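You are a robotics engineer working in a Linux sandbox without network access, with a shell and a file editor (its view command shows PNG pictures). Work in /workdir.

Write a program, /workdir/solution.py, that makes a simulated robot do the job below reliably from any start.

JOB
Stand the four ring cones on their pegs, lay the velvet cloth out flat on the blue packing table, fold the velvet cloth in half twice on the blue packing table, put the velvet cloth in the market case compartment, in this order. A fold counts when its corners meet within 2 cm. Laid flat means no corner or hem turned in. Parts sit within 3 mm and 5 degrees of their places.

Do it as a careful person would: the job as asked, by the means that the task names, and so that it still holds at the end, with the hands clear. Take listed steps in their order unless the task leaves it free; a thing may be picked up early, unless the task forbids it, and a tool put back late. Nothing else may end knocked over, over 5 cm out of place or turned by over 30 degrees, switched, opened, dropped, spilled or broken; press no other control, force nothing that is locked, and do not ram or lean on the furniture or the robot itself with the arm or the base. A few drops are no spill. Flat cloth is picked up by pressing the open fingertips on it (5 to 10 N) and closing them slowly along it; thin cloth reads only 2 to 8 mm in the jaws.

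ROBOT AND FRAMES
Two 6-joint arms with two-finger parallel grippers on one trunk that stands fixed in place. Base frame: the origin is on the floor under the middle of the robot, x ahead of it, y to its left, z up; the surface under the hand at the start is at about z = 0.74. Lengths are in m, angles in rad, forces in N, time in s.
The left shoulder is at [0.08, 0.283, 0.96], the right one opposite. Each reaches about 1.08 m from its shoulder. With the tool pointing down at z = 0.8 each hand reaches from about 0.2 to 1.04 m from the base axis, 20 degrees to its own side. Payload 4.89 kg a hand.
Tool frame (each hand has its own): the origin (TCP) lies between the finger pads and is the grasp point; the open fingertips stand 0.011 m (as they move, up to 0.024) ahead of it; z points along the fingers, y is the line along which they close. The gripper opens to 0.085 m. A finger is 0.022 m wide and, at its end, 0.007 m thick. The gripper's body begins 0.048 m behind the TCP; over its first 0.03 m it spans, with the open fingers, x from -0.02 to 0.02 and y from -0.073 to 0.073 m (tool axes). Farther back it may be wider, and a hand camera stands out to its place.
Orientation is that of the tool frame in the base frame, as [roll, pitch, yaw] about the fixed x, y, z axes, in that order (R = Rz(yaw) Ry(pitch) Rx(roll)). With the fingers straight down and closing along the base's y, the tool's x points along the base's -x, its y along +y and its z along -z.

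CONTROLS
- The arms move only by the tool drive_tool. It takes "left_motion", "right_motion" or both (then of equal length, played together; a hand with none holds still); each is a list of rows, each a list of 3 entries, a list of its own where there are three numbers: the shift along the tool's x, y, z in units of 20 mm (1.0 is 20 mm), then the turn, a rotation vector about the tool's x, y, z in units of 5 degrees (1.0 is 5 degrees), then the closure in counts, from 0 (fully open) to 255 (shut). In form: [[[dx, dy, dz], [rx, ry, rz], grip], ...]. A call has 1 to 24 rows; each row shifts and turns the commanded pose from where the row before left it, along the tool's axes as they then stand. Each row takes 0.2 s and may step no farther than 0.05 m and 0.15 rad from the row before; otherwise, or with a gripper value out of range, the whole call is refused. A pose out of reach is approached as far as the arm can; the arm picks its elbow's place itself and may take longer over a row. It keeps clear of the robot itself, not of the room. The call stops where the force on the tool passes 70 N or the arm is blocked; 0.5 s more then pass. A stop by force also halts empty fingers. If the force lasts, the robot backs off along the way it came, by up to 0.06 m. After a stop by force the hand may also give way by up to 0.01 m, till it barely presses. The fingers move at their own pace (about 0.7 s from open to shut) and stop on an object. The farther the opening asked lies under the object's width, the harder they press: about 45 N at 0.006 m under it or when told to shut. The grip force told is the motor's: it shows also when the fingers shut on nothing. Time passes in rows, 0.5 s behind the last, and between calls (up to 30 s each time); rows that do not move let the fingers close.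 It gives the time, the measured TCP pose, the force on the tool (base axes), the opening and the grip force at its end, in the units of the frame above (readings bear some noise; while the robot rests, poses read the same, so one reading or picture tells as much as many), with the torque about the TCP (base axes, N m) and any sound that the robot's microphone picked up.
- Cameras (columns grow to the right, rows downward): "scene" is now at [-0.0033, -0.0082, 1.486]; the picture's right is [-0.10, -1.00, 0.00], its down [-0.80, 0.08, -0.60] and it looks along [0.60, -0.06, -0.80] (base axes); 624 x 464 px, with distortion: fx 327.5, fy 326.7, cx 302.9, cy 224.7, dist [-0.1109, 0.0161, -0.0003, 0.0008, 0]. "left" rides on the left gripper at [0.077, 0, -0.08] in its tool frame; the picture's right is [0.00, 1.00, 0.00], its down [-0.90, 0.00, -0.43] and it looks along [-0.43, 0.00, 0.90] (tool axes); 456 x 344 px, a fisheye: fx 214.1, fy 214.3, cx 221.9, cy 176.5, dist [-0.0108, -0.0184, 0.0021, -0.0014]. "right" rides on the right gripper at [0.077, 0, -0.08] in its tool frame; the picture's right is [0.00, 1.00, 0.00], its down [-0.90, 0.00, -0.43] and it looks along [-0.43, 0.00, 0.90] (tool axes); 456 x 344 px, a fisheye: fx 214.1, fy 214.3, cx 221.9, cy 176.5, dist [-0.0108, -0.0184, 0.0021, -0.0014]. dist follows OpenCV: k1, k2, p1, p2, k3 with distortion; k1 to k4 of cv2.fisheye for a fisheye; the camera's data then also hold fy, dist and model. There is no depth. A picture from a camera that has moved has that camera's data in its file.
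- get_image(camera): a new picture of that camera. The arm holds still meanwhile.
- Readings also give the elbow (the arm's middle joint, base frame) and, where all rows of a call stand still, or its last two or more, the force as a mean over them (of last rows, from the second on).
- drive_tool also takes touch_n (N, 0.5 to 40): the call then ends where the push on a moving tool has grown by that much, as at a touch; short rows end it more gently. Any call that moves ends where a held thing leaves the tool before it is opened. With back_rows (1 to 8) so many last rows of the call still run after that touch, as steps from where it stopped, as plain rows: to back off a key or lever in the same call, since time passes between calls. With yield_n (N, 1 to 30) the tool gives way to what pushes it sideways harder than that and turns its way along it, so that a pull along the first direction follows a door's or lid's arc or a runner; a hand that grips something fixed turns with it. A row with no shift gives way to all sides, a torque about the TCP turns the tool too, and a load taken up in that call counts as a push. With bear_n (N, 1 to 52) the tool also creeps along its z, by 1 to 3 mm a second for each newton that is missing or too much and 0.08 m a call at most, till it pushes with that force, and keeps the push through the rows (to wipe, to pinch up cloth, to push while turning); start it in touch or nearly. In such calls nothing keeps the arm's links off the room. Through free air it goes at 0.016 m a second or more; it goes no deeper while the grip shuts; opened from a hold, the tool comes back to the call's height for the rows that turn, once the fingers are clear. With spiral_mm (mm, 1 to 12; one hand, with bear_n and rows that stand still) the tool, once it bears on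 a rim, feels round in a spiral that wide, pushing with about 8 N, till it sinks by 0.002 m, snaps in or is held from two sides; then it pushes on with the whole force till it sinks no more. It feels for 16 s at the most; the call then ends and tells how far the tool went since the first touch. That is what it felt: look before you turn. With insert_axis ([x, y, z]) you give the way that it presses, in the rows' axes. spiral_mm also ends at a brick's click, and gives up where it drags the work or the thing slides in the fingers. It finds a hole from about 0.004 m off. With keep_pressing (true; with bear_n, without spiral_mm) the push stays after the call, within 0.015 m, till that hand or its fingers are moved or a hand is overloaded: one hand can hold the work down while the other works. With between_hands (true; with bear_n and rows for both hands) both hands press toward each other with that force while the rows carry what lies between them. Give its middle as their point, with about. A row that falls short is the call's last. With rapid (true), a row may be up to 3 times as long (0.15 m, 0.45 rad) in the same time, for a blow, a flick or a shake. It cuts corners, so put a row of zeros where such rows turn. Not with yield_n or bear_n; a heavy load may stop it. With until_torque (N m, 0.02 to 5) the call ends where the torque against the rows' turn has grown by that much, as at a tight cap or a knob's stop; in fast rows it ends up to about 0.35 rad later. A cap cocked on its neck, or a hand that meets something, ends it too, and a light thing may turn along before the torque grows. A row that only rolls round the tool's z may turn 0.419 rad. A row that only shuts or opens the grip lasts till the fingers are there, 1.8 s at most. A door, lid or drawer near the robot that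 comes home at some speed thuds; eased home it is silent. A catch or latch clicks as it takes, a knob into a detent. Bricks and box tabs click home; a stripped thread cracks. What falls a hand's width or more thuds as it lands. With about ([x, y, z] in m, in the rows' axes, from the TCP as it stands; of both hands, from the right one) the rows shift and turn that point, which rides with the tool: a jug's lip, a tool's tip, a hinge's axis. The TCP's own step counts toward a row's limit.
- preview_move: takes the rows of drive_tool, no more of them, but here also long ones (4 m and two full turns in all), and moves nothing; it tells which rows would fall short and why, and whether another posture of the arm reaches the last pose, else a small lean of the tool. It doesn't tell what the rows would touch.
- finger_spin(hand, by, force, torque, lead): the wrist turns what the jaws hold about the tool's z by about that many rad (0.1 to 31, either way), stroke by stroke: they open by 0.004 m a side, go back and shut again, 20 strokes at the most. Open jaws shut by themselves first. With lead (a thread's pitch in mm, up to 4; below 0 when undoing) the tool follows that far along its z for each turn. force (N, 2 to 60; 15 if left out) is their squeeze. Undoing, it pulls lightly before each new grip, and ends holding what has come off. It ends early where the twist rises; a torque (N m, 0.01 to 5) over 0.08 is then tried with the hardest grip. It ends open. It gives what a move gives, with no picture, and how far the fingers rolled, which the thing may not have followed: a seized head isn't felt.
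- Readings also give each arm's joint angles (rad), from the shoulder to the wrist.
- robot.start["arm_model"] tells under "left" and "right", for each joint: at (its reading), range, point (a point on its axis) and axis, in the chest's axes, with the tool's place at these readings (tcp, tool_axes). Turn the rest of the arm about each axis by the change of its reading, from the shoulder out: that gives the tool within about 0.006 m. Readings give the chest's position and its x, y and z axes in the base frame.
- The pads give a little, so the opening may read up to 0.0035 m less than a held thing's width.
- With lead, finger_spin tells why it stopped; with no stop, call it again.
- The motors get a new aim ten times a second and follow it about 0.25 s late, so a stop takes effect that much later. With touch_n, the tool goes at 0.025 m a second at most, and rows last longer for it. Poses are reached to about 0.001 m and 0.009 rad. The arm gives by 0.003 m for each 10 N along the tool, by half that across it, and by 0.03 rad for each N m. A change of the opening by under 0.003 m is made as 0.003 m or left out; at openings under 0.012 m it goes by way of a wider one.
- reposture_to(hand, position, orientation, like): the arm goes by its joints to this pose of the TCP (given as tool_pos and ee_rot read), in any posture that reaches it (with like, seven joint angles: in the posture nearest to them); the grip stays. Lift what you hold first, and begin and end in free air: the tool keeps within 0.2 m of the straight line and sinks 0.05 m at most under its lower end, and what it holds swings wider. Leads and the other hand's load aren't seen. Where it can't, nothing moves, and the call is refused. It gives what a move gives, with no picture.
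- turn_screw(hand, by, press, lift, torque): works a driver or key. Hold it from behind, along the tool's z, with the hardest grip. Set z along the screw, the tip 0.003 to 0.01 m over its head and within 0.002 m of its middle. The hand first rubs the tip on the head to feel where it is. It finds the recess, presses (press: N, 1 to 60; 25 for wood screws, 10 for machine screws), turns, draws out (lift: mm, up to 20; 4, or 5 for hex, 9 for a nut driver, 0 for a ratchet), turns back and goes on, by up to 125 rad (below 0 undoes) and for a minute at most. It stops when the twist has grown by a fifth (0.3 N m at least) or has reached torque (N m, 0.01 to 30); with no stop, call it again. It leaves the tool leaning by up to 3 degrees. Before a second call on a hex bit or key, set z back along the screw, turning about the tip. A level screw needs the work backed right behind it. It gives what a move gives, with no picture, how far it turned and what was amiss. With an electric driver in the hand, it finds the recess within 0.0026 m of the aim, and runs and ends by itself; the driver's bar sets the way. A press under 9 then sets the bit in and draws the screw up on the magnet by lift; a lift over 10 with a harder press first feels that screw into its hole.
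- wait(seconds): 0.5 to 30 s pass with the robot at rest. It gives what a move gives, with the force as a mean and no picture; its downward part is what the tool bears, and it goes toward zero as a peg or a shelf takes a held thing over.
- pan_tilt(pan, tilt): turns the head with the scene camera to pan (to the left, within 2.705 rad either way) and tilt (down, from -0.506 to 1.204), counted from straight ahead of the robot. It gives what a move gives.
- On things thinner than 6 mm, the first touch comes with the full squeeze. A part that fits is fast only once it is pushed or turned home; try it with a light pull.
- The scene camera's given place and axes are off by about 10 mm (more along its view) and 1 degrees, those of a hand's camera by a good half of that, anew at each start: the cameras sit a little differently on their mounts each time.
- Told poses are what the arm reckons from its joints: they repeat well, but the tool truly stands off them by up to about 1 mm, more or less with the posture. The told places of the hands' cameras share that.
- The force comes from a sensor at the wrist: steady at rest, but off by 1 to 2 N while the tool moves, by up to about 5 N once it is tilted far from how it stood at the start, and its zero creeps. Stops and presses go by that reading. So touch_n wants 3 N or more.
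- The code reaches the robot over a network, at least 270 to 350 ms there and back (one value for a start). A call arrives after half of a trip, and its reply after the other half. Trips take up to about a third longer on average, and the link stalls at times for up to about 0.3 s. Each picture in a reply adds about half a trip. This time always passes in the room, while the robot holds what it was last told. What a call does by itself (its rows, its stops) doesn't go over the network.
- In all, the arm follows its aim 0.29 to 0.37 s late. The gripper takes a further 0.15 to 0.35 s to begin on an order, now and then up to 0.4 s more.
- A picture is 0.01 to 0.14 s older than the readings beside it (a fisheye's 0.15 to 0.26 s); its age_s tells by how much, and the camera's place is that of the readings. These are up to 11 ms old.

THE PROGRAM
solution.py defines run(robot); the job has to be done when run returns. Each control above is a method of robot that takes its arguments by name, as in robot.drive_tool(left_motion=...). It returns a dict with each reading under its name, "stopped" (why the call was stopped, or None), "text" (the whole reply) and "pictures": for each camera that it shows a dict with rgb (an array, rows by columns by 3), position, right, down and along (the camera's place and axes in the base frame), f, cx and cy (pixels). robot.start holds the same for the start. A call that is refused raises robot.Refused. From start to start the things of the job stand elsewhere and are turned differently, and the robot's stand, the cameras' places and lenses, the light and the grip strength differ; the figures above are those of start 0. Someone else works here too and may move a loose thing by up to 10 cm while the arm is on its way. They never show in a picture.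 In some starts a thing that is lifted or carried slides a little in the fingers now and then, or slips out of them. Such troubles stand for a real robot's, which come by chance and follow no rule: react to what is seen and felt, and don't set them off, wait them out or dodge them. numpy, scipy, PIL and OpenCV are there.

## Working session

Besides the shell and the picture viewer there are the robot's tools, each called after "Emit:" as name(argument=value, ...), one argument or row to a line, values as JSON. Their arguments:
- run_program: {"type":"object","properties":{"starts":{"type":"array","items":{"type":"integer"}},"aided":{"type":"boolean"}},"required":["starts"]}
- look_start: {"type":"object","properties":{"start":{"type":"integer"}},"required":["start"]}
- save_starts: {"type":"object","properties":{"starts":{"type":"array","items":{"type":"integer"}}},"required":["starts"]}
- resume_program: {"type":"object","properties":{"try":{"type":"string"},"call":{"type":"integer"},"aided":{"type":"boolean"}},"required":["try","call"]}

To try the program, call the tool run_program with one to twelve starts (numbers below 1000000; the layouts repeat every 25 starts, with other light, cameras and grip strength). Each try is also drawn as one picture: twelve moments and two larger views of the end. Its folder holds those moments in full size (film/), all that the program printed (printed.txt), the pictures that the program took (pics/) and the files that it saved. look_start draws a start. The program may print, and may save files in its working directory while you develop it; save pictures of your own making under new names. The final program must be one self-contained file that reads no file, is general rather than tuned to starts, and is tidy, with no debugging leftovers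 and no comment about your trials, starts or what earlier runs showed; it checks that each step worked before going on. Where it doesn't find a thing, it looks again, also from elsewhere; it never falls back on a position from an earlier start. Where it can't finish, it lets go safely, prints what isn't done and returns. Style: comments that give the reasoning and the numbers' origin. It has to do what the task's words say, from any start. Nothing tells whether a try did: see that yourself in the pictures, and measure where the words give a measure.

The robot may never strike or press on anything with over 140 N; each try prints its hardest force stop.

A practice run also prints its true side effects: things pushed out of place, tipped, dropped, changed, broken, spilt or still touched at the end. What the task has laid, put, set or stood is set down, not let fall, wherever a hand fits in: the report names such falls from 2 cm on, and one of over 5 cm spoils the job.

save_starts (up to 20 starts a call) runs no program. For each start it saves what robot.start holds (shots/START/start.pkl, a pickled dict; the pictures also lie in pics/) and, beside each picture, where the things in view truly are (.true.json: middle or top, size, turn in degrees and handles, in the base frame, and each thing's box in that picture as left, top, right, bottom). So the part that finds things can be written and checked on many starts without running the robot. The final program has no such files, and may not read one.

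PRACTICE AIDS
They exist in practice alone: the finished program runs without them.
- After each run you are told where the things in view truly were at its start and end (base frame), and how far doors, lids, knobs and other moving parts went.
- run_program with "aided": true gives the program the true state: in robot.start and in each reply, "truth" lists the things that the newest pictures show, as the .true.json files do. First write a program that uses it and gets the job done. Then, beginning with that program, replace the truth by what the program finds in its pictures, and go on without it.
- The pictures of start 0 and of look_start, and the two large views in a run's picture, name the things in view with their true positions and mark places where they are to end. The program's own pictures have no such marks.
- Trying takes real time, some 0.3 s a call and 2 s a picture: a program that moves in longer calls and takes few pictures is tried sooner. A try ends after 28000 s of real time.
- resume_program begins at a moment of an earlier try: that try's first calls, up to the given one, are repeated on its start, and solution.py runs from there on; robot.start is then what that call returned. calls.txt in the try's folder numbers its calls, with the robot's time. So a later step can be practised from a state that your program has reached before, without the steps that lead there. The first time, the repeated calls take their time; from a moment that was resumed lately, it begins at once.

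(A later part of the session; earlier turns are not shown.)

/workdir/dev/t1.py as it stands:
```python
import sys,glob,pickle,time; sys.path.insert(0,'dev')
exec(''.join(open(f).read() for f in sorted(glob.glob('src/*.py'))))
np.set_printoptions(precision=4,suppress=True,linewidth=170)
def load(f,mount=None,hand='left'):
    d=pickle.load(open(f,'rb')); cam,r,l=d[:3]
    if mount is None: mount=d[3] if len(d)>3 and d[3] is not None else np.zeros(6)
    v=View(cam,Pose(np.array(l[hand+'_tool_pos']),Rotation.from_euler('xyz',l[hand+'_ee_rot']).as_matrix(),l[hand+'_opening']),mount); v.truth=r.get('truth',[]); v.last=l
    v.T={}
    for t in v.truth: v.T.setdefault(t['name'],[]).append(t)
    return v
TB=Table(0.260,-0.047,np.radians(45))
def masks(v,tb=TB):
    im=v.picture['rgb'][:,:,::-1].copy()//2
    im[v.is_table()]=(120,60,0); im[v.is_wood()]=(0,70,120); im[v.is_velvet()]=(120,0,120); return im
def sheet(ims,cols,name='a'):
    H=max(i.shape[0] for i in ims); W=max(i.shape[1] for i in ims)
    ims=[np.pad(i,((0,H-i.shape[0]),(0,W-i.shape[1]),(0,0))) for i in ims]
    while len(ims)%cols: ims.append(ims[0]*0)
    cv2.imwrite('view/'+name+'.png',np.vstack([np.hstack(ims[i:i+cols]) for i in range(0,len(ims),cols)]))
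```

```bash
cd /workdir; sed -n 1,400p src/b_see.py; cat dev/x18.py; cat dev/cs.sh
```

```text
# ---------------------------------------------------------------- seeing
class View:
    """One picture of a hand's fisheye, with the camera's place and the colours in it.

    Colours are taken relative to the table's blue in the same picture, which cancels exposure and
    colour cast. `red` and `blue` are then log(R/G) and log(B/G); they read 0 and 0 on the table,
    0.17 and -0.13 on the board, 0.22 and -0.25 on a cone, 0.49 and -0.52 on the case, and
    0.4 to 1 and -0.1 to 0.3 on the velvet."""

    def __init__(self, picture, hand, mount):
        self.picture, self.hand = picture, hand
        self.place(mount)
        rgb = picture["rgb"].astype(np.float32)
        logs = np.log(cv2.GaussianBlur(rgb, (0, 0), 0.8) + 2)
        lit = cv2.GaussianBlur(rgb, (0, 0), 1.5).mean(2) > 30
        blueness = cv2.GaussianBlur(logs[..., 2] - logs[..., 0], (0, 0), 1.5)
        table = np.median(logs[lit & (blueness > np.percentile(blueness[lit], 92) - 0.15)], axis=0)
        logs -= table
        self.red, self.blue = logs[..., 0] - logs[..., 1], logs[..., 2] - logs[..., 1]
        self.bright = logs[..., 1]
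        self.rgb = rgb / np.exp(table)
        self.open = self.unhidden(rgb)

    def place(self, mount):
        """mount: how far the camera sits off its told place (shift, rotation vector; own axes)."""
        told = np.column_stack([self.picture[axis] for axis in ("right", "down", "along")])
        self.eye = np.array(self.picture["position"]) + told @ mount[:3]
        self.axes = told @ turn(mount[3:])

    def unhidden(self, rgb):
        """The pixels inside the lens's circle that the hand itself doesn't cover."""
        count, parts = cv2.connectedComponents((cv2.GaussianBlur(rgb, (0, 0), 1.5).max(2) < 16).astype(np.uint8))
        corners = parts[[0, 0, -1, -1], [0, -1, 0, -1]]
        hidden = np.isin(parts, corners[corners > 0]).astype(np.uint8)
        for middle, half in hand_boxes(self.hand.width)[:5]:
            outline = self.pixels(self.hand.p + (middle + half * BOX_CORNERS) @ self.hand.R.T)
            cv2.fillConvexPoly(hidden, cv2.convexHull(outline.astype(np.int32)), 1)
        return cv2.dilate(hidden, np.ones((13, 13), np.uint8)) == 0

    def pixels(self, points):
        c, k = self.picture, self.picture["dist"]
        x, y, z = np.moveaxis((points - self.eye) @ self.axes, -1, 0)
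        r = np.hypot(x, y) + 1e-12
        t = np.minimum(np.arctan2(r, z), 1.5)       # the lens's polynomial folds back farther out
        scale = t * (1 + t**2 * (k[0] + t**2 * (k[1] + t**2 * (k[2] + t**2 * k[3])))) / r
        return np.stack([c["f"] * x * scale + c["cx"], c["fy"] * y * scale + c["cy"]], -1)

    def ground(self, pixels, z):
        """Where the rays of these pixels meet the level z."""
        c, k = self.picture, self.picture["dist"]
        a, b = (pixels[..., 0] - c["cx"]) / c["f"], (pixels[..., 1] - c["cy"]) / c["fy"]
        t = r = np.hypot(a, b) + 1e-12
        for _ in range(6):
            t = np.minimum(r / (1 + t**2 * (k[0] + t**2 * (k[1] + t**2 * (k[2] + t**2 * k[3])))), 1.5)
        ray = np.stack([a / r * np.sin(t), b / r * np.sin(t), np.cos(t)], -1) @ self.axes.T
        return self.eye + ray * ((z - self.eye[2]) / np.minimum(ray[..., 2], -1e-3))[..., None]

    def read(self, field, pixels):
        return map_coordinates(field.astype(np.float32), [pixels[..., 1], pixels[..., 0]], order=1)

    def at(self, field, points):
        return self.read(field, self.pixels(points))

    def shows(self, table, margin):
        """The pixels whose rays end on the table, at least `margin` inside its blue field."""
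        grid = np.stack(np.meshgrid(*map(np.arange, self.open.shape[::-1])), -1)
        return self.open & table.covers(self.ground(grid, TOP), margin)

    def is_table(self):
        paler = np.clip(self.bright, 0, 0.3) / 3        # the top's sheen washes its blue out
        return self.open & (np.abs(self.red) < 0.1 + paler) & (np.abs(self.blue) < 0.08 + paler / 2)

    def is_wood(self):
        return self.open & (self.red > 0.33) & (self.blue < -0.33)

    def is_velvet(self):
        return self.open & (self.red + self.blue > 0.22) & (self.red > 0.25)

    def purple(self):
        """Red plus blue, less that of the table nearby. Sunlight raises one about as much as it
        lowers the other, so this tells the board (0.045) from a cone (-0.03) in a sunny patch too."""
        both, table = self.red + self.blue, self.is_table().astype(np.float32)
        return both - cv2.GaussianBlur(both * table, (0, 0), 25) / (cv2.GaussianBlur(table, (0, 0), 25) + 1e-3)

    def snap(self, field, points, outward, reach):
        """For points near an edge: the pixels where `field` falls most steeply on the way outward,
        and that way's direction in the picture."""
        start = self.pixels(points)
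        along = self.pixels(points + np.cross(UP, outward) * 1e-3) - start
        normal = along[:, ::-1] * [1, -1] / np.linalg.norm(along, axis=1)[:, None]
        normal *= np.sign(np.sum(normal * (self.pixels(points + outward * 1e-3) - start), axis=1))[:, None]
        steps = np.arange(-reach - 3, reach + 3.01, 0.25)
        profile = self.read(field, start[:, None] + steps[:, None] * normal[:, None])
        slope = gaussian_filter1d(profile, 3.0, axis=1, order=1)
        offset = steps[12 + np.argmin(slope[:, 12:-12], axis=1)]
        return start + offset[:, None] * normal, normal


class Frame:
    """A level frame on the table: x along `heading`, y to its left."""

    def __init__(self, x, y, heading):
        self.origin, self.heading = np.array([x, y, 0.0]), heading
        self.x = level(heading)
        self.y = np.cross(UP, self.x)

    def point(self, x, y, z=TOP):
        x, y, z = (np.asarray(value, float)[..., None] for value in (x, y, z))
        return self.origin + x * self.x + y * self.y + z * UP

    def local(self, points):
        return (np.asarray(points)[..., :2] - self.origin[:2]) @ np.array([self.x[:2], self.y[:2]]).T

    def values(self):
        return np.array([self.origin[0], self.origin[1], self.heading])


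class Chart:
    """A square grid of points on a level plane, for looking at pictures as from straight above."""

    def __init__(self, frame, xs, ys, cell, z):
        self.frame, self.corner, self.cell, self.z = frame, np.array([xs[0], ys[0]]), cell, z
        self.points = frame.point(*np.meshgrid(np.arange(*xs, cell), np.arange(*ys, cell)), z)

    def place(self, cells):
        xy = self.corner + np.asarray(cells, float) * self.cell
        return self.frame.point(xy[..., 0], xy[..., 1], self.z)

    def largest(self, mask, trim, bridge=1):
        """Outline (in cells) of the largest patch, without what is thinner than `trim` cells."""
        mask = cv2.morphologyEx(mask.astype(np.uint8), cv2.MORPH_OPEN, np.ones((trim, trim)))
        mask = cv2.morphologyEx(mask, cv2.MORPH_CLOSE, np.ones((bridge, bridge)))
        outlines = cv2.findContours(mask, cv2.RETR_EXTERNAL, cv2.CHAIN_APPROX_NONE)[0]
        return max(outlines, key=cv2.contourArea)[:, 0] if outlines else None

    def rectangle(self, outline):
        """The frame (x along the longer side), length and width of the tightest rectangle."""
        a, b, c, _ = self.place(cv2.boxPoints(cv2.minAreaRect(outline)))
        long, short = sorted([b - a, c - b], key=np.linalg.norm, reverse=True)
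        return Frame(*(a + c)[:2] / 2, heading_of(long)), np.linalg.norm(long), np.linalg.norm(short)


class Table(Frame):
    """The origin is the blue field's corner nearest the robot. x runs along the front edge, away
    from the robot; the field lies at x > 0 and -DEPTH < y < 0, with the room's wall behind it."""
    DEPTH, LENGTH = 0.52, 1.3

    def chart(self, cell, z=TOP, margin=0.0, length=LENGTH):
        return Chart(self, (-margin, length + margin), (-self.DEPTH - margin, margin), cell, z)

    def covers(self, points, margin=0.0):
        x, y = np.moveaxis(self.local(points), -1, 0)
        return (x > margin) & (x < self.LENGTH - margin) & (y < -margin) & (y > margin - self.DEPTH)


def find_table(view):
    """A first idea of the table's frame: the corner of the blue field that is nearest the robot."""
    chart = Chart(Frame(0, 0, 0), (0.0, 1.6), (-0.9, 0.9), 0.004, TOP)
    blue = view.is_table() & (view.red < 0.09)      # a white wall in daylight reads 0.15
    outline = chart.largest(view.at(blue, chart.points) > 0.5, 3, 9)
    if outline is None:
        return None
    points = chart.place(outline)

    def straightness(heading):      # the long edges gather many points in one line
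        across = points @ level(heading + np.pi / 2)
        return np.sum(np.bincount(((across - across.min()) / 0.008).astype(int)).astype(float) ** 2)

    heading = max(np.radians(np.arange(-20, 110, 0.5)), key=straightness)
    frame = Frame(0, 0, heading)
    x, y = frame.local(points).T
    if np.ptp(y) < 0.8 * Table.DEPTH:
        return None
    return Table(*frame.point(x[y > y.max() - 0.8 * Table.DEPTH].min(), y.max())[:2], heading)


def fit_edges(views, samples, field, trusted, start, mount=None):
    """Move a frame (and, if given, the camera's mount) till its edges lie on those in the pictures.
    samples(view) gives edge points and outward directions in that frame; trusted(view, inside,
    outside) tells by the colours on both sides which edges are the ones sought.
    Returns the frame's values, the mount, and the number of edge points that agree within a pixel."""
    values = np.array(start, float) if mount is None else np.r_[start, mount]
    prior = np.array([0.008] * 3 + [0.015] * 3)     # about the mounts' stated scatter

    def settle(values):
        if mount is not None:
            for view in views:
                view.place(values[3:])
        return Frame(*values[:3])

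    def misses(values):
        frame = settle(values)
        return np.concatenate([np.sum((view.pixels(frame.point(*local.T)) - found) * normal, axis=1)
                               for view, local, found, normal in edges])

    for reach in (14, 8, 4, 2):
        frame, edges = settle(values), []
        for view in views:
            local, outward = samples(view, frame)
            outward = outward[:, :1] * frame.x + outward[:, 1:] * frame.y
            found, normal = view.snap(field(view), frame.point(*local.T), outward, reach)
            good = trusted(view, found - 3 * normal, found + 3 * normal)
            edges.append((view, local[good], found[good], normal[good]))
        if sum(len(edge[1]) for edge in edges) < 12:
            return values[:3], mount, 0
        # The slight pull toward `start` holds the frame in a direction that no visible edge fixes.
        values = least_squares(lambda v: np.r_[misses(v), (v[:3] - start) * 60, v[3:] / prior[:len(v) - 3] * 0.3],
                               values, loss="cauchy", f_scale=reach / 5, x_scale=0.01).x
    return values[:3], values[3:], int(np.sum(np.abs(misses(values)) < 1.0))


def warmth(view):
    """Red less blue is linear in the pixels, so a blurred edge stays in its place."""
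    return view.rgb[..., 0] - view.rgb[..., 2]


def fit_table(views, table):
    """Fit the front edge and the near end, where the blue field meets its white edging."""
    along, across = np.linspace(0.03, 0.9, 60), np.linspace(0.03, Table.DEPTH - 0.03, 40)
    local = np.array([[x, 0.0, TOP] for x in along] + [[0.0, -y, TOP] for y in across])
    outward = np.array([[0.0, 1.0]] * len(along) + [[-1.0, 0.0]] * len(across))

    def trusted(view, inside, outside):
        return (view.read(view.is_table(), inside) > 0.9) & (view.read(view.bright, outside) > 0.15)

    values, _, agree = fit_edges(views, lambda view, frame: (local, outward), lambda view: -view.rgb[..., 0],
                                 trusted, table.values())
    return Table(*values) if agree >= 40 else None


def find_case(view, table, heading=None):
    """A first idea of the case's frame, x toward the pegs; `heading` is how it was last seen."""
    chart = table.chart(0.002, TOP + CASE_HEIGHT)
    wood = view.is_wood() & view.shows(table, -RIM)        # the floor is wooden too
    outline = chart.largest(view.at(wood, chart.points) > 0.5, 3, 7)
    if outline is None:
        return None
    frame, length, width = chart.rectangle(outline)
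    if abs(length - CASE_LENGTH) > 0.03 or abs(width - CASE_WIDTH) > 0.03:
        return None

    def divider(frame):         # its top is a bright line with shade on both sides
        grid = np.meshgrid(DIVIDER_X + np.arange(-0.024, 0.024, 0.001), np.linspace(-0.08, 0.08, 30))
        profile = view.at(view.bright, frame.point(*grid, TOP + CASE_HEIGHT)).mean(0)
        return np.max(profile[8:-8] - (profile[:-16] + profile[16:]) / 2)

    both = [frame, Frame(*frame.origin[:2], wrap(frame.heading + np.pi))]
    return max(both, key=divider if heading is None else lambda f: np.cos(f.heading - heading))


def fit_case(views, case, mount=None, agreeing=35):
    """Fit the case's outline against the blue table; returns its frame (or None) and the mount."""
    def samples(view, frame):
        half, eye = np.array([CASE_LENGTH, CASE_WIDTH]) / 2, frame.local(view.eye)
        local, outward = [], []
        for out in np.array([[1.0, 0.0], [0.0, 1.0], [-1.0, 0.0], [0.0, -1.0]]):
            # Seen from outside a wall, the outline is that wall's foot; else it is its top.
            z = TOP if eye @ out > half @ np.abs(out) else TOP + CASE_HEIGHT
            for share in np.linspace(-0.92, 0.92, 30):
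                local.append([*(out + share * out[::-1]) * half, z])
                outward.append(out)
        return np.array(local), np.array(outward)

    def trusted(view, inside, outside):
        return (view.read(view.is_wood(), inside) > 0.5) & (view.read(view.open & (view.red < 0.15), outside) > 0.5)

    values, mount, agree = fit_edges(views, samples, warmth, trusted, case.values(), mount)
    return Frame(*values) if agree >= agreeing * len(views) else None, mount


def peg_places(case):
    """The feet of the four pegs, the one nearest the table's front edge first."""
    return case.point(PEG_X, PEG_PITCH * np.array([1.5, 0.5, -0.5, -1.5]), TOP + WALL)


def find_board(view, table):
    chart = table.chart(0.002, TOP + BOARD_HEIGHT, -0.02)
    purple = cv2.GaussianBlur(view.purple(), (0, 0), 1.5)
    grey = view.open & (view.red > 0.1) & (view.red < 0.4) & (purple > 0.01) & (purple < 0.12)
    outline = chart.largest(view.at(grey, chart.points) > 0.5, 9)
    if outline is None:
        return None
    frame, length, width = chart.rectangle(outline)
    if abs(length - BOARD_LENGTH) > 0.03 or abs(width - BOARD_WIDTH) > 0.02:
        return None
    return frame if frame.x @ table.x > 0 else Frame(*frame.origin[:2], wrap(frame.heading + np.pi))


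Cone = namedtuple("Cone", "foot axis")


def cone_circles(cone):
    side = unit(np.cross(cone.axis, [1.0, 0.0, 0.0] if abs(cone.axis[2]) > 0.9 else UP))
    angles = np.linspace(0, 2 * np.pi, 20, endpoint=False)[:, None]
    ring = np.cos(angles) * side + np.sin(angles) * np.cross(cone.axis, side)
    return cone.foot + CONE_PROFILE[:, :1, None] * cone.axis + CONE_PROFILE[:, 1:, None] * ring


class ConeFinder:
    """Fits the cones' outline, in any attitude, to the ivory patches of one or more pictures."""
    ZOOM = 3        # outlines are drawn this much finer than the pixels

    def __init__(self, views, table):
        self.views, self.table, self.votes = views, table, []
        for view in views:
            # Ivory is yellower than the table's sheen, greener than the board, and less red than the wood.
            ivory = (np.clip((-0.15 - view.blue) / 0.06, 0, 1) * np.clip((view.red - 0.05) / 0.1, 0, 1)
                     * np.clip((0.04 - view.purple()) / 0.03, 0, 1) * np.clip((0.41 - view.red) / 0.08, 0, 1))
            # Against the dark case it may be overexposed and lose its hue; table and board stay under 170.
            ivory = np.maximum(ivory, np.clip((view.picture["rgb"].min(2) - 170.0) / 30, 0, 1))
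            gold = (view.blue < -0.4) & (view.red - 0.2 < -0.3 * view.blue)
            # The table's edging and the wall are ivory as well, so only the blue field votes.
            vote = ((2 * ivory - 1) * (view.shows(table, 0.008) & ~gold)).astype(np.float32)
            self.votes.append(cv2.resize(vote, None, fx=self.ZOOM, fy=self.ZOOM, interpolation=cv2.INTER_LINEAR))

    def outline(self, view, vote, cone):
        """The part of the votes round the cone's outline, and that outline as a mask on it."""
        circles = (view.pixels(cone_circles(cone)) + 0.5) * self.ZOOM - 0.5
        low = np.clip(circles.min((0, 1)).astype(int), 0, None)
        high = np.clip(circles.max((0, 1)).astype(int) + 2, 0, None)
        patch = vote[low[1]:high[1], low[0]:high[0]]
        mask = np.zeros(patch.shape, np.uint8)
        if mask.size:
            for pair in zip(circles, circles[1:]):
                cv2.fillConvexPoly(mask, cv2.convexHull(((np.vstack(pair) - low) * 16).astype(np.int32)), 1, shift=4)
        return patch, mask > 0

    def support(self, cone):
        """Mean vote inside the outlines, and the ivory that they cover (cm2 in a picture)."""
        total = area = covered = 0.0
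        for view, vote in zip(self.views, self.votes):
            patch, mask = self.outline(view, vote, cone)
            total, area = total + patch[mask].sum(), area + np.count_nonzero(patch[mask])
            covered += patch[mask].sum() * (100 * (view.eye[2] - TOP) / view.picture["f"] / self.ZOOM) ** 2
        return total / max(area, 1), covered / len(self.views)

    def covered(self, cone):
        return self.support(cone)[1]

    def refine(self, make, start, steps):
        def cost(x):
            cone = make(start + x * steps)
            # It rests on something between the table and the top of the case's walls.
            lowest = cone_circles(cone)[..., 2].min() - TOP
            return 500 * max(0.0, -lowest, lowest - CASE_HEIGHT) - self.covered(cone)

        simplex = np.vstack([np.zeros(len(steps)), np.eye(len(steps))])
        best = minimize(cost, simplex[0], method="Nelder-Mead",
                        options=dict(initial_simplex=simplex, xatol=0.03, fatol=0.01)).x
        return make(start + best * steps)

    def upright(self, foot):
        return self.refine(lambda v: Cone(at_height(v, foot[2]), UP), foot[:2], np.full(2, 0.004))

    def lying(self, middle):
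        """The best fit of a cone that lies flat with its thick part near `middle`."""
        def make(v):
            return Cone(at_height(v, z) - 0.018 * level(v[2]), level(v[2]))

        z = self.stands_on(middle, 0.15) + CONE_RADIUS
        starts = sorted((np.r_[middle[:2], heading] for heading in np.radians(np.arange(0, 360, 20))),
                        key=lambda v: -self.covered(make(v)))
        return max((self.refine(make, start, np.array([0.006, 0.006, 0.2]))
                    for start in starts[:3] + [starts[0] + [0, 0, np.pi]]), key=self.covered)

    def free(self, cone):
        """Refit in all five freedoms, turning about the middle of the thick part."""
        def make(v):
            axis = unit(cone.axis + v[3] * side + v[4] * np.cross(cone.axis, side))
            return Cone(v[:3] - 0.02 * axis, axis)

        side = unit(cone_circles(cone)[0, 0] - cone.foot)
        return self.refine(make, np.r_[cone.foot + 0.02 * cone.axis, 0, 0], np.array([0.004] * 3 + [0.2] * 2))

    def claim(self, cone):
        for view, vote in zip(self.views, self.votes):
            patch, mask = self.outline(view, vote, cone)
            if mask.size:
                patch[cv2.dilate(mask.astype(np.uint8), np.ones((9, 9))) > 0] = 0

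    def stands_on(self, foot, least_blue=0.3):
        """Board and case floor are equally high; the bare table shows as blue round the foot."""
        ring = foot + 0.023 * np.array([level(a) for a in np.linspace(0, 2 * np.pi, 24, endpoint=False)])
        blue = np.mean([view.at(view.is_table(), ring) for view in self.views])
        return TOP if blue > least_blue else TOP + BOARD_HEIGHT

    def seated(self, peg):
        cone = self.upright(peg)
        if np.linalg.norm(cone.foot - peg) > 0.0045 or self.support(cone)[0] < 0.55:
            return False
        self.claim(cone)
        return True

    def fit(self, middle, least_tilt, *guesses):
        """The cone whose thick part is near `middle`: upright, unless a tilted one fits clearly better."""
        standing = self.upright(at_height(middle, TOP + BOARD_HEIGHT))
        standing = self.upright(at_height(standing.foot, self.stands_on(standing.foot)))
        lying = self.lying(middle)

import random
SEED=1
LIMIT=900
def dev_run(robot):
    rnd=random.Random(int(robot.start['left_tool_pos'][0]*1e4)+SEED)
    state={'n':None,'left':4}
    old_take=ConeWork.take
    def take(s,g):
        old_take(s,g)
        if state['left']>0 and robot.last['t']<560 and rnd.random()<0.6: state['n']=rnd.choice([2,2,2,3,3,4])
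    ConeWork.take=take
    old=robot.drive_tool
    def drive(**kw):
        if state['n']:
            state['n']-=1
            if 'touch_n' in kw or 'bear_n' in kw: state['n']=None
            if state['n']==0:
                rows=kw['left_motion']; k=rnd.randint(1,len(rows)); rows=rows[:k]
                for r in rows[-3:]: r[2]=255*(1-0.036/0.085)
                r=dict(old(left_motion=rows)); state['left']-=1
                log('## DROP',BENCH[0].case.local(np.array(r['left_tool_pos'])),round(r['left_tool_pos'][2]-TOP,3),'call',robot.calls)
                r['stopped']='a thing left the tool'; return r
        return old(**kw)
    robot.drive_tool=drive
    globals()['print']=lambda *a:log('##',*a)
    b=Bench(robot); b.set_up()
    try: ConeWork(b).run(); builtins.print('done')
    except Unfinished as e: builtins.print('UNFINISHED',e)
    b.free_hands()
#!/bin/bash
cd /workdir; for d in runs/$1_start*; do echo "${d##*start}: $(grep -E '^## (DROP|close|take |stood|rolled|cones, try|seat|CASE NOT)' $d/log.txt | sed -E 's/^## DROP.*/D/; s/^## close \(.*\], ([0-9]+), ([0-9]+)\).*/c\1:\2/; s/^## take ([0-9.]+) w.*/t/; s/^## stood.*/UP/; s/^## rolled.*/roll/; s/^## seat True.*/S/; s/^## seat False.*/sF/; s/^## cones, trying again: something slipped.*/!sl/; s/^## cones, trying again: the jaws.*/!jaws/; s/^## cones, trying again: (.{0,28}).*/!\1/; s/^## CASE NOT.*/CNP/' | tr '\n' ' ')"; done
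```

```bash
cd /workdir; sed -n 400,425p src/b_see.py; dev/cs.sh 067; cat dev/t21.py; cat dev/t22.py; grep -n "^##" runs/067_start1015/log.txt | head -70
```

```text
        lying = self.lying(middle)
        tipped = max(map(self.free, guesses + (standing, self.free(lying))), key=self.covered)
        # With its further freedoms the free fit always does a little better.
        best = lying if self.covered(tipped) < 1.05 * self.covered(lying) else tipped
        if self.covered(best) < (1 + least_tilt / 4) * self.covered(standing) or best.axis[2] > np.cos(least_tilt):
            return standing
        # Blur widens the outline, which brings a free fit some 4 mm too near the camera.
        return lying if best is lying else tipped._replace(foot=tipped.foot - 0.004 * UP)

    @staticmethod
    def shading(view, cone):
        """How much the brightness varies inside the outline: 0.3 or more on a cone, which is round.
        Sunlight can turn a patch of the board ivory too, but that varies by some 0.1."""
        circles = cone_circles(cone)
        inner = circles + 0.3 * (circles.mean(1, keepdims=True) - circles)
        return np.ptp(np.percentile(view.at(view.bright, np.linspace(inner[:-1], inner[1:], 5)), [10, 90]))

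    def loose(self, most):
        """Up to `most` cones that aren't claimed yet, starting from the thickest ivory patches."""
        cones = []
        for view, vote in zip(self.views, self.votes):
            tried = np.ones(vote.shape, np.uint8)
            for _ in range(most + 4):
                depth = cv2.distanceTransform((vote > 0).astype(np.uint8) * tried, cv2.DIST_L2, 3)
                _, thickness, _, pixel = cv2.minMaxLoc(depth)
                if len(cones) == most or thickness < 3 * self.ZOOM:
1007: t D !sl t D !sl !a cone is no longer where it c32:31 t UP t D !sl t D !sl t S t S t S 
1009: t D !sl c90:90 !jaws c90:91 !jaws c90:91 !jaws c90:91 roll c90:90 !jaws t D !sl t D !sl t D !sl t S t S c90:90 roll c79:63 !jaws c36:35 t UP t S c66:63 t UP t S c90:90 roll c68:64 t UP t 
1010: t !sl D c90:90 t UP t S t D !sl t D !sl t S t D !sl c77:76 roll c77:76 t UP t S t S 
1011: t D !sl c90:90 t UP c90:91 t UP t D !sl t D !sl c42:41 t UP t S t D !sl t S t S c90:90 t UP t S 
1012: t S t D !sl t S t D !sl t S t D !sl t S 
1014: t S t S t S t S 
1015: t D !sl c90:90 !jaws c90:90 !jaws c90:90 !jaws c90:90 !a pose was out of reach c90:90 !jaws t D !sl t D !sl t S c90:91 !jaws c90:90 !a pose was out of reach c90:90 !a pose was out of reach c90:90 !a pose was out of reach c90:90 !a pose was out of reach c90:90 !a pose was out of reach c90:90 !a pose was out of reach c90:90 !a pose was out of reach c90:90 !a pose was out of reach c90:90 !a pose was out of reach c90:90 !a pose was out of reach c90:90 !a pose was out of reach c90:90 !a pose was out of reach c90:90 !a pose was out of reach c90:90 !a pose was out of reach c90:90 !a pose was out of reach c90:90 !a pose was out of reach 
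1016: t S t D !sl t D !sl t D !sl t S t S t D !sl t S 
1017: t D !sl t S t S t D !sl t S 
1018: t D !sl t S t S t S 
1021: t S t D !sl t D !sl t D !sl t S t D !sl t S 
1022: t D !sl c90:90 t UP t D !sl t D !sl c76:73 roll c71:68 t UP t S t D !sl c90:91 roll c90:91 t UP t S t S t S 
import sys,re; sys.path.insert(0,'dev')
from t1 import *
ims=[]
for f in sys.argv[1:]:
    v=load('runs/'+f+'.pkl'); c=[t['centre'] for t in v.T['ring cone'] if t['tilt']>5] or [v.ground(np.array([222.,150]),TOP)]
    x,y=v.pixels(np.mean(c,axis=0)).astype(int); x0,y0=max(0,x-80),max(0,y-90)
    im=cv2.resize(v.picture['rgb'][y0:y0+160,x0:x0+160,::-1],None,fx=2,fy=2,interpolation=cv2.INTER_CUBIC); im=(255*(im/255.)**0.75).astype(np.uint8); cv2.putText(im,f[9:],(3,12),0,0.4,(0,255,255),1); ims.append(im)
sheet(ims,4)
import sys,re,types; sys.path.insert(0,'dev')
from t1 import *
d='runs/'+sys.argv[1]; L=open(d+'/log.txt').read().split('\n')
b=Bench.__new__(Bench); b.arms=None; w=ConeWork(b)
for i,l in enumerate(L):
    m=re.match(r'## case \[([^\]]*)\] table \[([^\]]*)\]',l)
    if m: b.case=case=Frame(*map(float,m[1].split())); b.table=Table(*map(float,m[2].split()))
    m=re.match(r'## close (.*) pic (\d+)',l)
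    if m and int(sys.argv[2])<=int(m[2])<=int(sys.argv[3]):
        n=int(m[2])-1; vs=[load('%s/p%02d.pkl'%(d,k)) for k in (n-2,n-1,n)]; T=sum([v.T['ring cone'] for v in vs],[])
        others=[Cone(np.array(t['centre'])-0.04*UP,UP) for t in vs[0].T['ring cone'] if t['tilt']<5]
        f=ConeFinder(vs,b.table)
        for o in others: f.claim(o)
        t=[t for t in T if 70<t['tilt']<80][0]; c=np.array(t['centre']); cone=f.fit(c-0.02*case.x,0.17)
        g=w.best_grip(cone,others); w.failed.append(g.pose); ob=w.obstacles(cone.foot+0.02*cone.axis,others)
        k=[k for k in L[i+1:i+14] if 'touch_n' in k][0]; p=np.array(eval(re.search(r'\((\[.*?\])',k)[1])); F=re.findall(r'\[[^\]]*\]',k)[1]
        loc=lambda p:np.round(np.r_[case.local(p),p[2]-TOP]*1000).astype(int); dirn=lambda v:np.round([v@case.x,v@case.y,v[2]],2)
        print(n,'foot',loc(cone.foot),dirn(cone.axis),'across',g.across,'w %.3f'%g.pose.width,'goal',loc(g.pose.p),'stop',loc(p),'z',dirn(g.pose.R[:,2]),'y',dirn(g.pose.R[:,1]),'room',[round(1000*clearance(drawn_back(g.pose,x),ob),1) for x in (0,0.01,0.02,0.03,0.045)],F)
11:## case [0.6177 0.1262 0.7341] table [ 0.2623 -0.0485  0.7877] mount [ 0.0011  0.0042  0.0066 -0.005   0.0115 -0.0131] pic 5
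12:## case err [ 0.72   -1.8103] 0.1
17:## case [0.6174 0.1262 0.734 ] table [ 0.2623 -0.0485  0.7877] mount [ 0.0011  0.0042  0.0066 -0.005   0.0115 -0.0131] pic 6
18:## case err [ 0.4249 -1.7679] 0.1
23:## survey 0 [([1.6, -1.4, 0.0], 0, 0), ([1.3, -1.3, 0.0], 0, 0), ([1.3, -1.4, 0.0], 0, 0), ([1.2, -1.7, 0.0], 0, 0)] pic 8
34:## take 0.03 w 0.046 o 0.0299 lean 0 z 0.042 call 24
39:## DROP [ 0.0707 -0.0355] 0.09 call 26
40:## cones, trying again: something slipped from the fingers
49:## case [0.6174 0.1264 0.7342] table [ 0.2623 -0.0485  0.7877] mount [ 0.0011  0.0042  0.0066 -0.005   0.0115 -0.0131] pic 10
50:## case err [ 0.4409 -1.6474] 0.1
55:## survey 0 [([1.4, -1.7, 0.0], 90, 90), ([0.9, -1.6, 0.0], 0, 0), ([0.8, -2.0, 0.0], 0, 0), ([0.5, -1.3, 0.0], 0, 0)] pic 12
62:## close ([1.5, -2.7, 0.0], 90, 90) pic 15
73:## cones, trying again: the jaws didn't get round a cone
84:## case [0.6165 0.1259 0.7331] table [ 0.2623 -0.0485  0.7877] mount [ 0.0011  0.0042  0.0066 -0.005   0.0115 -0.0131] pic 16
85:## case err [ 0.5382 -1.117 ] 0.0
90:## survey 0 [([0.8, -1.4, 0.0], 90, 90), ([1.1, -1.7, 0.0], 0, 0), ([0.7, -1.1, 0.0], 0, 0), ([1.0, -1.9, 0.0], 0, 0)] pic 18
97:## close ([1.2, -2.4, 0.0], 90, 90) pic 21
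106:## cones, trying again: the jaws didn't get round a cone
115:## case [0.6169 0.1256 0.7331] table [ 0.2623 -0.0485  0.7877] mount [ 0.0011  0.0042  0.0066 -0.005   0.0115 -0.0131] pic 22
116:## case err [ 0.8899 -1.4017] 0.0
121:## survey 0 [([0.6, -2.2, 0.0], 90, 90), ([0.4, -1.4, 0.0], 0, 0), ([0.8, -1.3, 0.0], 0, 0), ([0.8, -2.0, 0.0], 0, 0)] pic 24
128:## close ([1.3, -2.6, 0.0], 90, 90) pic 27
139:## cones, trying again: the jaws didn't get round a cone
150:## case [0.6175 0.1252 0.7318] table [ 0.2623 -0.0485  0.7877] mount [ 0.0011  0.0042  0.0066 -0.005   0.0115 -0.0131] pic 28
151:## case err [ 0.5094 -0.808 ] -0.1
156:## survey 0 [([0.6, -1.6, 0.0], 90, 90), ([0.6, -1.9, 0.0], 0, 0), ([0.9, -2.0, 0.0], 0, 0), ([0.8, -1.1, 0.0], 0, 0)] pic 30
163:## close ([1.1, -3.0, 0.0], 90, 90) pic 33
168:## cones, trying again: a pose was out of reach
179:## case [0.6177 0.1249 0.7312] table [ 0.2623 -0.0485  0.7877] mount [ 0.0011  0.0042  0.0066 -0.005   0.0115 -0.0131] pic 34
180:## case err [ 0.6565 -1.0564] -0.1
185:## survey 0 [([0.7, -1.8, 0.0], 90, 90), ([1.0, -0.9, 0.0], 0, 0), ([0.8, -1.1, 0.0], 0, 0), ([0.7, -1.8, 0.0], 0, 0)] pic 36
192:## close ([1.0, -2.7, 0.0], 90, 90) pic 39
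201:## cones, trying again: the jaws didn't get round a cone
210:## case [0.6176 0.1249 0.7315] table [ 0.2623 -0.0485  0.7877] mount [ 0.0011  0.0042  0.0066 -0.005   0.0115 -0.0131] pic 40
211:## case err [ 0.5583 -1.0565] -0.1
216:## survey 0 [([1.4, -2.6, 0.0], 90, 91), ([1.0, -2.3, 0.0], 0, 0), ([0.9, -1.8, 0.0], 0, 0), ([0.7, -2.1, 0.0], 0, 0)] pic 42
227:## take 0.03 w 0.046 o 0.0299 lean 0 z 0.042 call 139
236:## DROP [0.0982 0.0779] 0.08 call 144
237:## cones, trying again: something slipped from the fingers
246:## case [0.6176 0.1247 0.7303] table [ 0.2623 -0.0485  0.7877] mount [ 0.0011  0.0042  0.0066 -0.005   0.0115 -0.0131] pic 45
247:## case err [ 0.6472 -1.3269] -0.2
252:## survey 1 [([1.1, -1.7, 0.0], 90, 91), ([1.4, -1.3, 0.0], 0, 0), ([0.9, -1.2, 0.0], 0, 0)] pic 47
263:## take 0.03 w 0.046 o 0.0299 lean 0 z 0.042 call 159
272:## DROP [0.0981 0.0259] 0.08 call 164
273:## cones, trying again: something slipped from the fingers
282:## case [0.6176 0.1252 0.7319] table [ 0.2623 -0.0485  0.7877] mount [ 0.0011  0.0042  0.0066 -0.005   0.0115 -0.0131] pic 50
283:## case err [ 0.6284 -0.8   ] -0.1
288:## survey 2 [([1.3, -1.2, 0.0], 90, 91), ([1.1, -2.1, 0.0], 0, 0)] pic 52
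299:## take 0.03 w 0.046 o 0.0299 lean 0 z 0.042 call 179
314:## seat True [ 0.6  0.3 -0.6] call 187
321:## case [0.6186 0.1263 0.7279] table [ 0.2623 -0.0485  0.7877] mount [ 0.0011  0.0042  0.0066 -0.005   0.0115 -0.0131] pic 55
322:## case err [ 0.6162 -1.7309] -0.3
327:## survey 3 [([0.9, -0.8, 0.0], 90, 91)] pic 57
334:## close ([1.4, -1.6, 0.0], 90, 91) pic 60
343:## cones, trying again: the jaws didn't get round a cone
352:## case [0.6187 0.1263 0.729 ] table [ 0.2623 -0.0485  0.7877] mount [ 0.0011  0.0042  0.0066 -0.005   0.0115 -0.0131] pic 61
353:## case err [ 0.6657 -1.6981] -0.2
358:## survey 3 [([-0.1, -0.2, 0.0], 90, 90)] pic 63
365:## close ([1.3, -1.8, 0.0], 90, 90) pic 66
368:## cones, trying again: a pose was out of reach
377:## case [0.6186 0.1262 0.729 ] table [ 0.2623 -0.0485  0.7877] mount [ 0.0011  0.0042  0.0066 -0.005   0.0115 -0.0131] pic 67
378:## case err [ 0.6221 -1.7577] -0.2
383:## survey 3 [([0.2, -0.7, 0.0], 90, 90)] pic 69
390:## close ([1.5, -2.2, 0.0], 90, 90) pic 72
393:## cones, trying again: a pose was out of reach
402:## case [0.6188 0.1263 0.7291] table [ 0.2623 -0.0485  0.7877] mount [ 0.0011  0.0042  0.0066 -0.005   0.0115 -0.0131] pic 73
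403:## case err [ 0.8195 -1.6944] -0.2
408:## survey 3 [([0.7, -0.6, 0.0], 90, 90)] pic 75
415:## close ([1.4, -2.0, 0.0], 90, 90) pic 78
418:## cones, trying again: a pose was out of reach
```

```bash
cd /workdir; python3 dev/t21.py 067_start1015/p{13,14,15,19,25,31,64,66}; sed -n 62,73p runs/067_start1015/log.txt | cut -c1-330; sed -n 163,168p runs/067_start1015/log.txt | cut -c1-400;  sed -n 365,368p runs/067_start1015/log.txt | cut -c1-400; cat dev/harness.py | head -120
```

```text
## close ([1.5, -2.7, 0.0], 90, 90) pic 15
call 42 t 86.8 {} ([0.6813, 0.1962, 0.9495], 0.0364, 0.1, [-4.4, -0.2, -1.7]) 
    own 42 [[792, -211, 1], [701, -178, 1], [585, -288, 1], [816, -269, 1]] hands [[469, -124, 210], [-144, -169, 310]]
call 43 t 88.8 {} ([0.6796, 0.2029, 0.8397], 0.0331, 0.1, [-4.0, 0.0, -1.7]) 
    own 43 [[792, -211, 1], [701, -178, 1], [585, -288, 1], [816, -269, 1]] hands [[473, -118, 100], [-144, -169, 310]]
call 44 t 90.0 {} ([0.6814, 0.198, 0.8321], 0.0331, 0.1, [-3.9, 0.3, -1.6]) 
    own 44 [[792, -211, 1], [701, -178, 1], [585, -288, 1], [816, -269, 1]] hands [[470, -123, 92], [-144, -169, 310]]
call 45 t 93.4 {'touch_n': 6} ([0.6982, 0.1693, 0.7912], 0.0331, 0.0, [-3.9, -0.1, -1.9]) stopped in row 8 (left hand): the force on the tool changed by as much as was asked; the commanded pose now lies on the row's line, as far along as the tool got
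    own 45 [[792, -211, 1], [701, -178, 1], [585, -288, 1], [816, -269, 1]] hands [[462, -155, 51], [-144, -169, 310]]
call 46 t 95.1 {} ([0.6779, 0.2032, 0.8396], 0.0331, 0.0, [-3.6, 0.5, -2.0]) 
    own 46 [[792, -211, 1], [701, -178, 1], [585, -288, 1], [816, -269, 1]] hands [[472, -117, 100], [-144, -169, 310]]
## cones, trying again: the jaws didn't get round a cone
## close ([1.1, -3.0, 0.0], 90, 90) pic 33
call 103 t 211.2 {} ([0.6984, 0.1545, 0.9501], 0.0472, 0.0, [0.6, -1.1, 0.4]) 
    own 103 [[792, -211, 1], [701, -178, 1], [585, -288, 1], [816, -269, 1]] hands [[452, -166, 210], [-145, -169, 310]]
call 104 t 214.5 {} ([0.7442, 0.1185, 0.8765], 0.0331, 0.0, [1.4, -1.0, 1.7]) left hand out of reach, approached as far as the arm can: row 12 (row 12: joint 3 at its end (1 is at the shoulder); short by 0.042 m and 0.0 rad)
    own 104 [[792, -211, 1], [701, -178, 1], [585, -288, 1], [816, -269, 1]] hands [[458, -224, 136], [-145, -169, 310]]
## cones, trying again: a pose was out of reach
## close ([1.3, -1.8, 0.0], 90, 90) pic 66
call 221 t 447.3 {} ([0.7413, 0.125, 0.8862], 0.0335, 0.1, [0.2, -1.5, 2.1]) left hand out of reach, approached as far as the arm can: row 12 (row 12: joint 3 at its end (1 is at the shoulder); short by 0.011 m and 0.0 rad)
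    own 221 [[792, -211, 1], [701, -178, 1], [585, -288, 1], [816, -269, 1]] hands [[461, -217, 146], [-144, -169, 310]]
## cones, trying again: a pose was out of reach

# ---- dev harness
import pickle, time, builtins
np.set_printoptions(precision=4, suppress=True, linewidth=200)
class Spy:
    def __init__(s, robot): s.r=robot; s.start=robot.start; s.last=robot.start; s.Refused=robot.Refused; s.n=0; s.calls=0; s.T={}; s.note(robot.start)
    def note(s, r):
        T={}
        for t in r.get('truth') or []: T.setdefault(t['name'],[]).append(t)
        s.T.update(T)
    def get_image(s, **kw):
        r=s.r.get_image(**kw); s.calls+=1; s.note(r)
        pickle.dump((r['pictures'][kw['camera']],{k:v for k,v in r.items() if k!='pictures'},{k:v for k,v in s.last.items() if k!='pictures'},BENCH[0].mount if BENCH else None),open('p%02d.pkl'%s.n,'wb')); s.n+=1
        return r
    def drive_tool(s, **kw):
        if s.last['t']-s.start['t']>LIMIT: raise SystemError('dev time cap')
        s.last=r=s.r.drive_tool(**kw); s.calls+=1; s.note(r)
        extra=[l for l in r['text'].split('\n') if not l.startswith(('t:','left_','right_','chest','head','left joints','right joints'))]
        log('call',s.calls,'t',r['t'],{k:v for k,v in kw.items() if 'motion' not in k},*[(r[h+'_tool_pos'],r[h+'_opening'],r[h+'_finger_force'],r[h+'_ft_force']) for h in HANDS if h+'_motion' in kw],' | '.join(extra)[:300])
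        if 'touch_n' in kw and 'right_motion' in kw: log('## spread',round(np.linalg.norm(np.array(r['left_tool_pos'])-r['right_tool_pos']),3),bool(r['stopped']),'call',s.calls)
        o=_own()[0]
        if o is not None and BENCH and BENCH[0].table: log('    own',s.calls,np.round(np.c_[BENCH[0].table.local(o),o[:,2]-TOP]*1000).astype(int).tolist(),'hands',[np.round(np.r_[BENCH[0].table.local(np.array(r[h+'_tool_pos'])),r[h+'_tool_pos'][2]-TOP]*1000).astype(int).tolist() for h in HANDS])
        return r
    def __getattr__(s,k): return getattr(s.r,k)
LIMIT=1100; BENCH=[]; SPY=[]; LOG=open('log.txt','w')
def log(*a): builtins.print(*a,file=LOG,flush=True)
def print(*a): log('##',*a); builtins.print(*[str(x)[:110] for x in a])
def wrap_after(cls,name,fn):
    old=getattr(cls,name)
    def new(self,*a,**k):
        r=old(self,*a,**k)
        try: fn(self,r,*a)
        except Exception as e: log('hook',name,repr(e))
        return r
    setattr(cls,name,new)
wrap_after(Bench,'__init__',lambda s,r,*a:BENCH.append(s))
def _case(b,r,*a):
    t=SPY[0].T.get('market case'); log('## case',b.case.values(),'table',b.table.values(),'mount',b.mount,'pic',SPY[0].n)
    if t: log('## case err',(b.case.origin[:2]-t[0]['centre'][:2])*1000,round(np.degrees(wrap(b.case.heading-np.pi))-t[0]['yaw'],1))
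wrap_after(Bench,'calibrate',_case); wrap_after(Bench,'find_case_again',_case)
def _cerr(c):
    t=SPY[0].T.get('ring cone')
    if not t: return np.round(c.foot,3).tolist(),np.round(c.axis,2).tolist()
    m=c.foot+0.04*c.axis; q=min(t,key=lambda x:np.linalg.norm(m-x['centre'])); return np.round((m-q['centre'])*1000,1).tolist(),round(np.degrees(np.arccos(c.axis[2]))),q['tilt']
wrap_after(ConeWork,'survey',lambda s,r:log('## survey',len(r[0]),[_cerr(c) for c in r[2]],'pic',SPY[0].n))
wrap_after(ConeWork,'take',lambda s,r,g,*a:log('## take',g.across,'w',round(g.pose.width,3),'o',s.arms.opening('left'),'lean',round(np.degrees(np.arccos(-g.pose.R[2,2]))),'z',round(g.pose.p[2]-TOP,3),'call',SPY[0].calls))
wrap_after(ConeWork,'look_closely',lambda s,r,*a:log('## close',_cerr(r),'pic',SPY[0].n))
wrap_after(ConeWork,'stand_up',lambda s,r,*a:log('## stood up; call',SPY[0].calls))
wrap_after(ConeWork,"roll_clear",lambda s,r,*a:r and log("## rolled; call",SPY[0].calls))
wrap_after(Bench,'case_is_in_place',lambda s,r,*a:r or log('## CASE NOT IN PLACE pic',SPY[0].n-1))
wrap_after(ConeWork,'seat',lambda s,r,g,*a:log('## seat',r,np.round((s.arms.pose('left').p-g.p)*1000,1),'call',SPY[0].calls))
def _own():
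    t=SPY[0].T.get('velvet cloth')
    return (np.array(t[0]['own_corners']),t[0]) if t else (None,None)
def _cl(tag):
    def f(s,r,*a):
        o,t=_own(); extra=''
        if tag=='find':
            q=r.hems(s.table.y); extra='quad %s sides %s miss %.3f area %.4f pic %d'%(np.round(s.table.local(q)*1000).astype(int).tolist(),np.round(np.linalg.norm(np.roll(q,-1,0)-q,axis=1)*1000).astype(int).tolist(),r.shortfalls()[2].max(),r.area,SPY[0].n-1)+' box %s'%np.round(np.sort(cv2.minAreaRect(r.points[:,:2].astype(np.float32)*1000)[1])).tolist()
        if o is None: return log('##',tag,'call',SPY[0].calls,extra)
        q=np.round(np.c_[s.table.local(o),o[:,2]-TOP]*1000).astype(int)
        if tag in ('pinch','take_at_edge'): extra=' '.join('o%.1f g%.0f'%(s.arms.opening(h)*1000,s.arms.now[h+'_finger_force']) for h in HANDS)
        D=np.linalg.norm(o[:,None]-o[None],axis=2)*1000; H=np.linalg.norm((o[:,None]-o[None])[...,:2],axis=2)*1000
        if tag=='first_fold': extra='GAPS %s'%(np.round(np.sort(D[np.triu_indices(4,1)])[:2]).tolist())
        if tag=='find' and D.max()<80: extra+=' GAP3d %.0f level %.0f'%(D.max(),H.max())
        if tag in ('second_fold','stow','tidy'): extra='GAP3d %.0f level %.0f'%(D.max(),H.max())
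        log('##',tag,'call',SPY[0].calls,'own',q.tolist(),'open',t['lies_open'],'top',t['top_z'],extra)
    return f
for n in ('find','pinch','drape','draw_on','smooth','trail','shift','first_fold','second_fold','stow','drag','bring_to_edge','take_at_edge','tidy'): wrap_after(ClothWork,n,_cl(n))
wrap_after(ClothWork,'reach_of_cloth',lambda s,r:log('## reach',np.round(r*1000)))
wrap_after(ClothWork,'bring_to_edge',lambda s,r,*a:log('## middle',np.round(r[1]*1000,1)))
wrap_after(ClothWork,'rated_corners',lambda s,r,*a:log('## corners',[(np.round(s.table.local(c.point)*1000).astype(int).tolist(),round(np.degrees(c.angle)),round(d,2)) for d,c in r]))
wrap_after(ClothWork,'corner_pinch',lambda s,r,h,*a:log('## pinch pose',h,r and (s.table.local(r.p),np.degrees(attitude(h,r)))))
wrap_after(Bench,'find_board',lambda s,r:log('## board',r and (s.table.local(r.origin),np.degrees(r.heading)),[(s.table.local(np.array(t['centre'])),t['yaw']+180) for t in SPY[0].T.get('grey cone board',[])],'pic',SPY[0].n-1))
wrap_after(ConeWork,'run',lambda s,r:log('## CONES DONE call',SPY[0].calls,'t',s.arms.now['t']))
def restore(robot,table,case,mount):
    b=Bench(robot); b.table=Table(*table); b.case=Frame(*case); b.mount=np.array(mount); w=ClothWork(b)
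    for h in HANDS:
        if robot.start[h+'_finger_force']>5: b.arms.width[h]=SHUT
    return b,b.arms,w
def own(tag=''):
    o,t=_own(); tb=BENCH[0].table; q=np.c_[tb.local(o),o[:,2]-TOP]; A=BENCH[0].arms
    log('##',tag,'call',SPY[0].calls,'own',np.round(q*1000).astype(int).tolist(),'top',t['top_z'],'hands',[np.round(np.r_[tb.local(A.pose(h).p),A.pose(h).p[2]-TOP,A.opening(h)]*1000,1).tolist() for h in HANDS],'pic',SPY[0].n); return o
def snap(*cams):
    for c in cams: SPY[0].get_image(camera=c)
STARTX= [[0.5, 0.3483], [0.5201, 0.4208], [0.6326, 0.3267], [0.5537, 0.418], [0.6131, 0.3561], [0.6057, 0.3905], [0.5781, 0.4381], [0.5116, 0.3038], [0.5292, 0.3723], [0.508, 0.3763], [0.66, 0.3613], [0.6521, 0.4642], [0.6572, 0.3939], [0.58, 0.3157], [0.5697, 0.4232], [0.552, 0.3899], [0.5781, 0.4671], [0.6484, 0.4307], [0.648, 0.4691], [0.6171, 0.4536], [0.5106, 0.3756], [0.5577, 0.3889], [0.4906, 0.2711], [0.62, 0.3717], [0.522, 0.4187]]
def layout(robot): return int(np.argmin(np.abs(np.array(STARTX)-robot.start['left_tool_pos'][:2]).sum(1)))
_run=run
def run(robot):
    import traceback
    SPY.append(Spy(robot)); t0=time.time()
    try: (globals().get('dev_run') or _run)(SPY[0])
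    except Exception as e: log('## CRASH',traceback.format_exc()); builtins.print('CRASH',repr(e)[:80])
    finally: log('## real',round(time.time()-t0),'t',SPY[0].last['t'])
```

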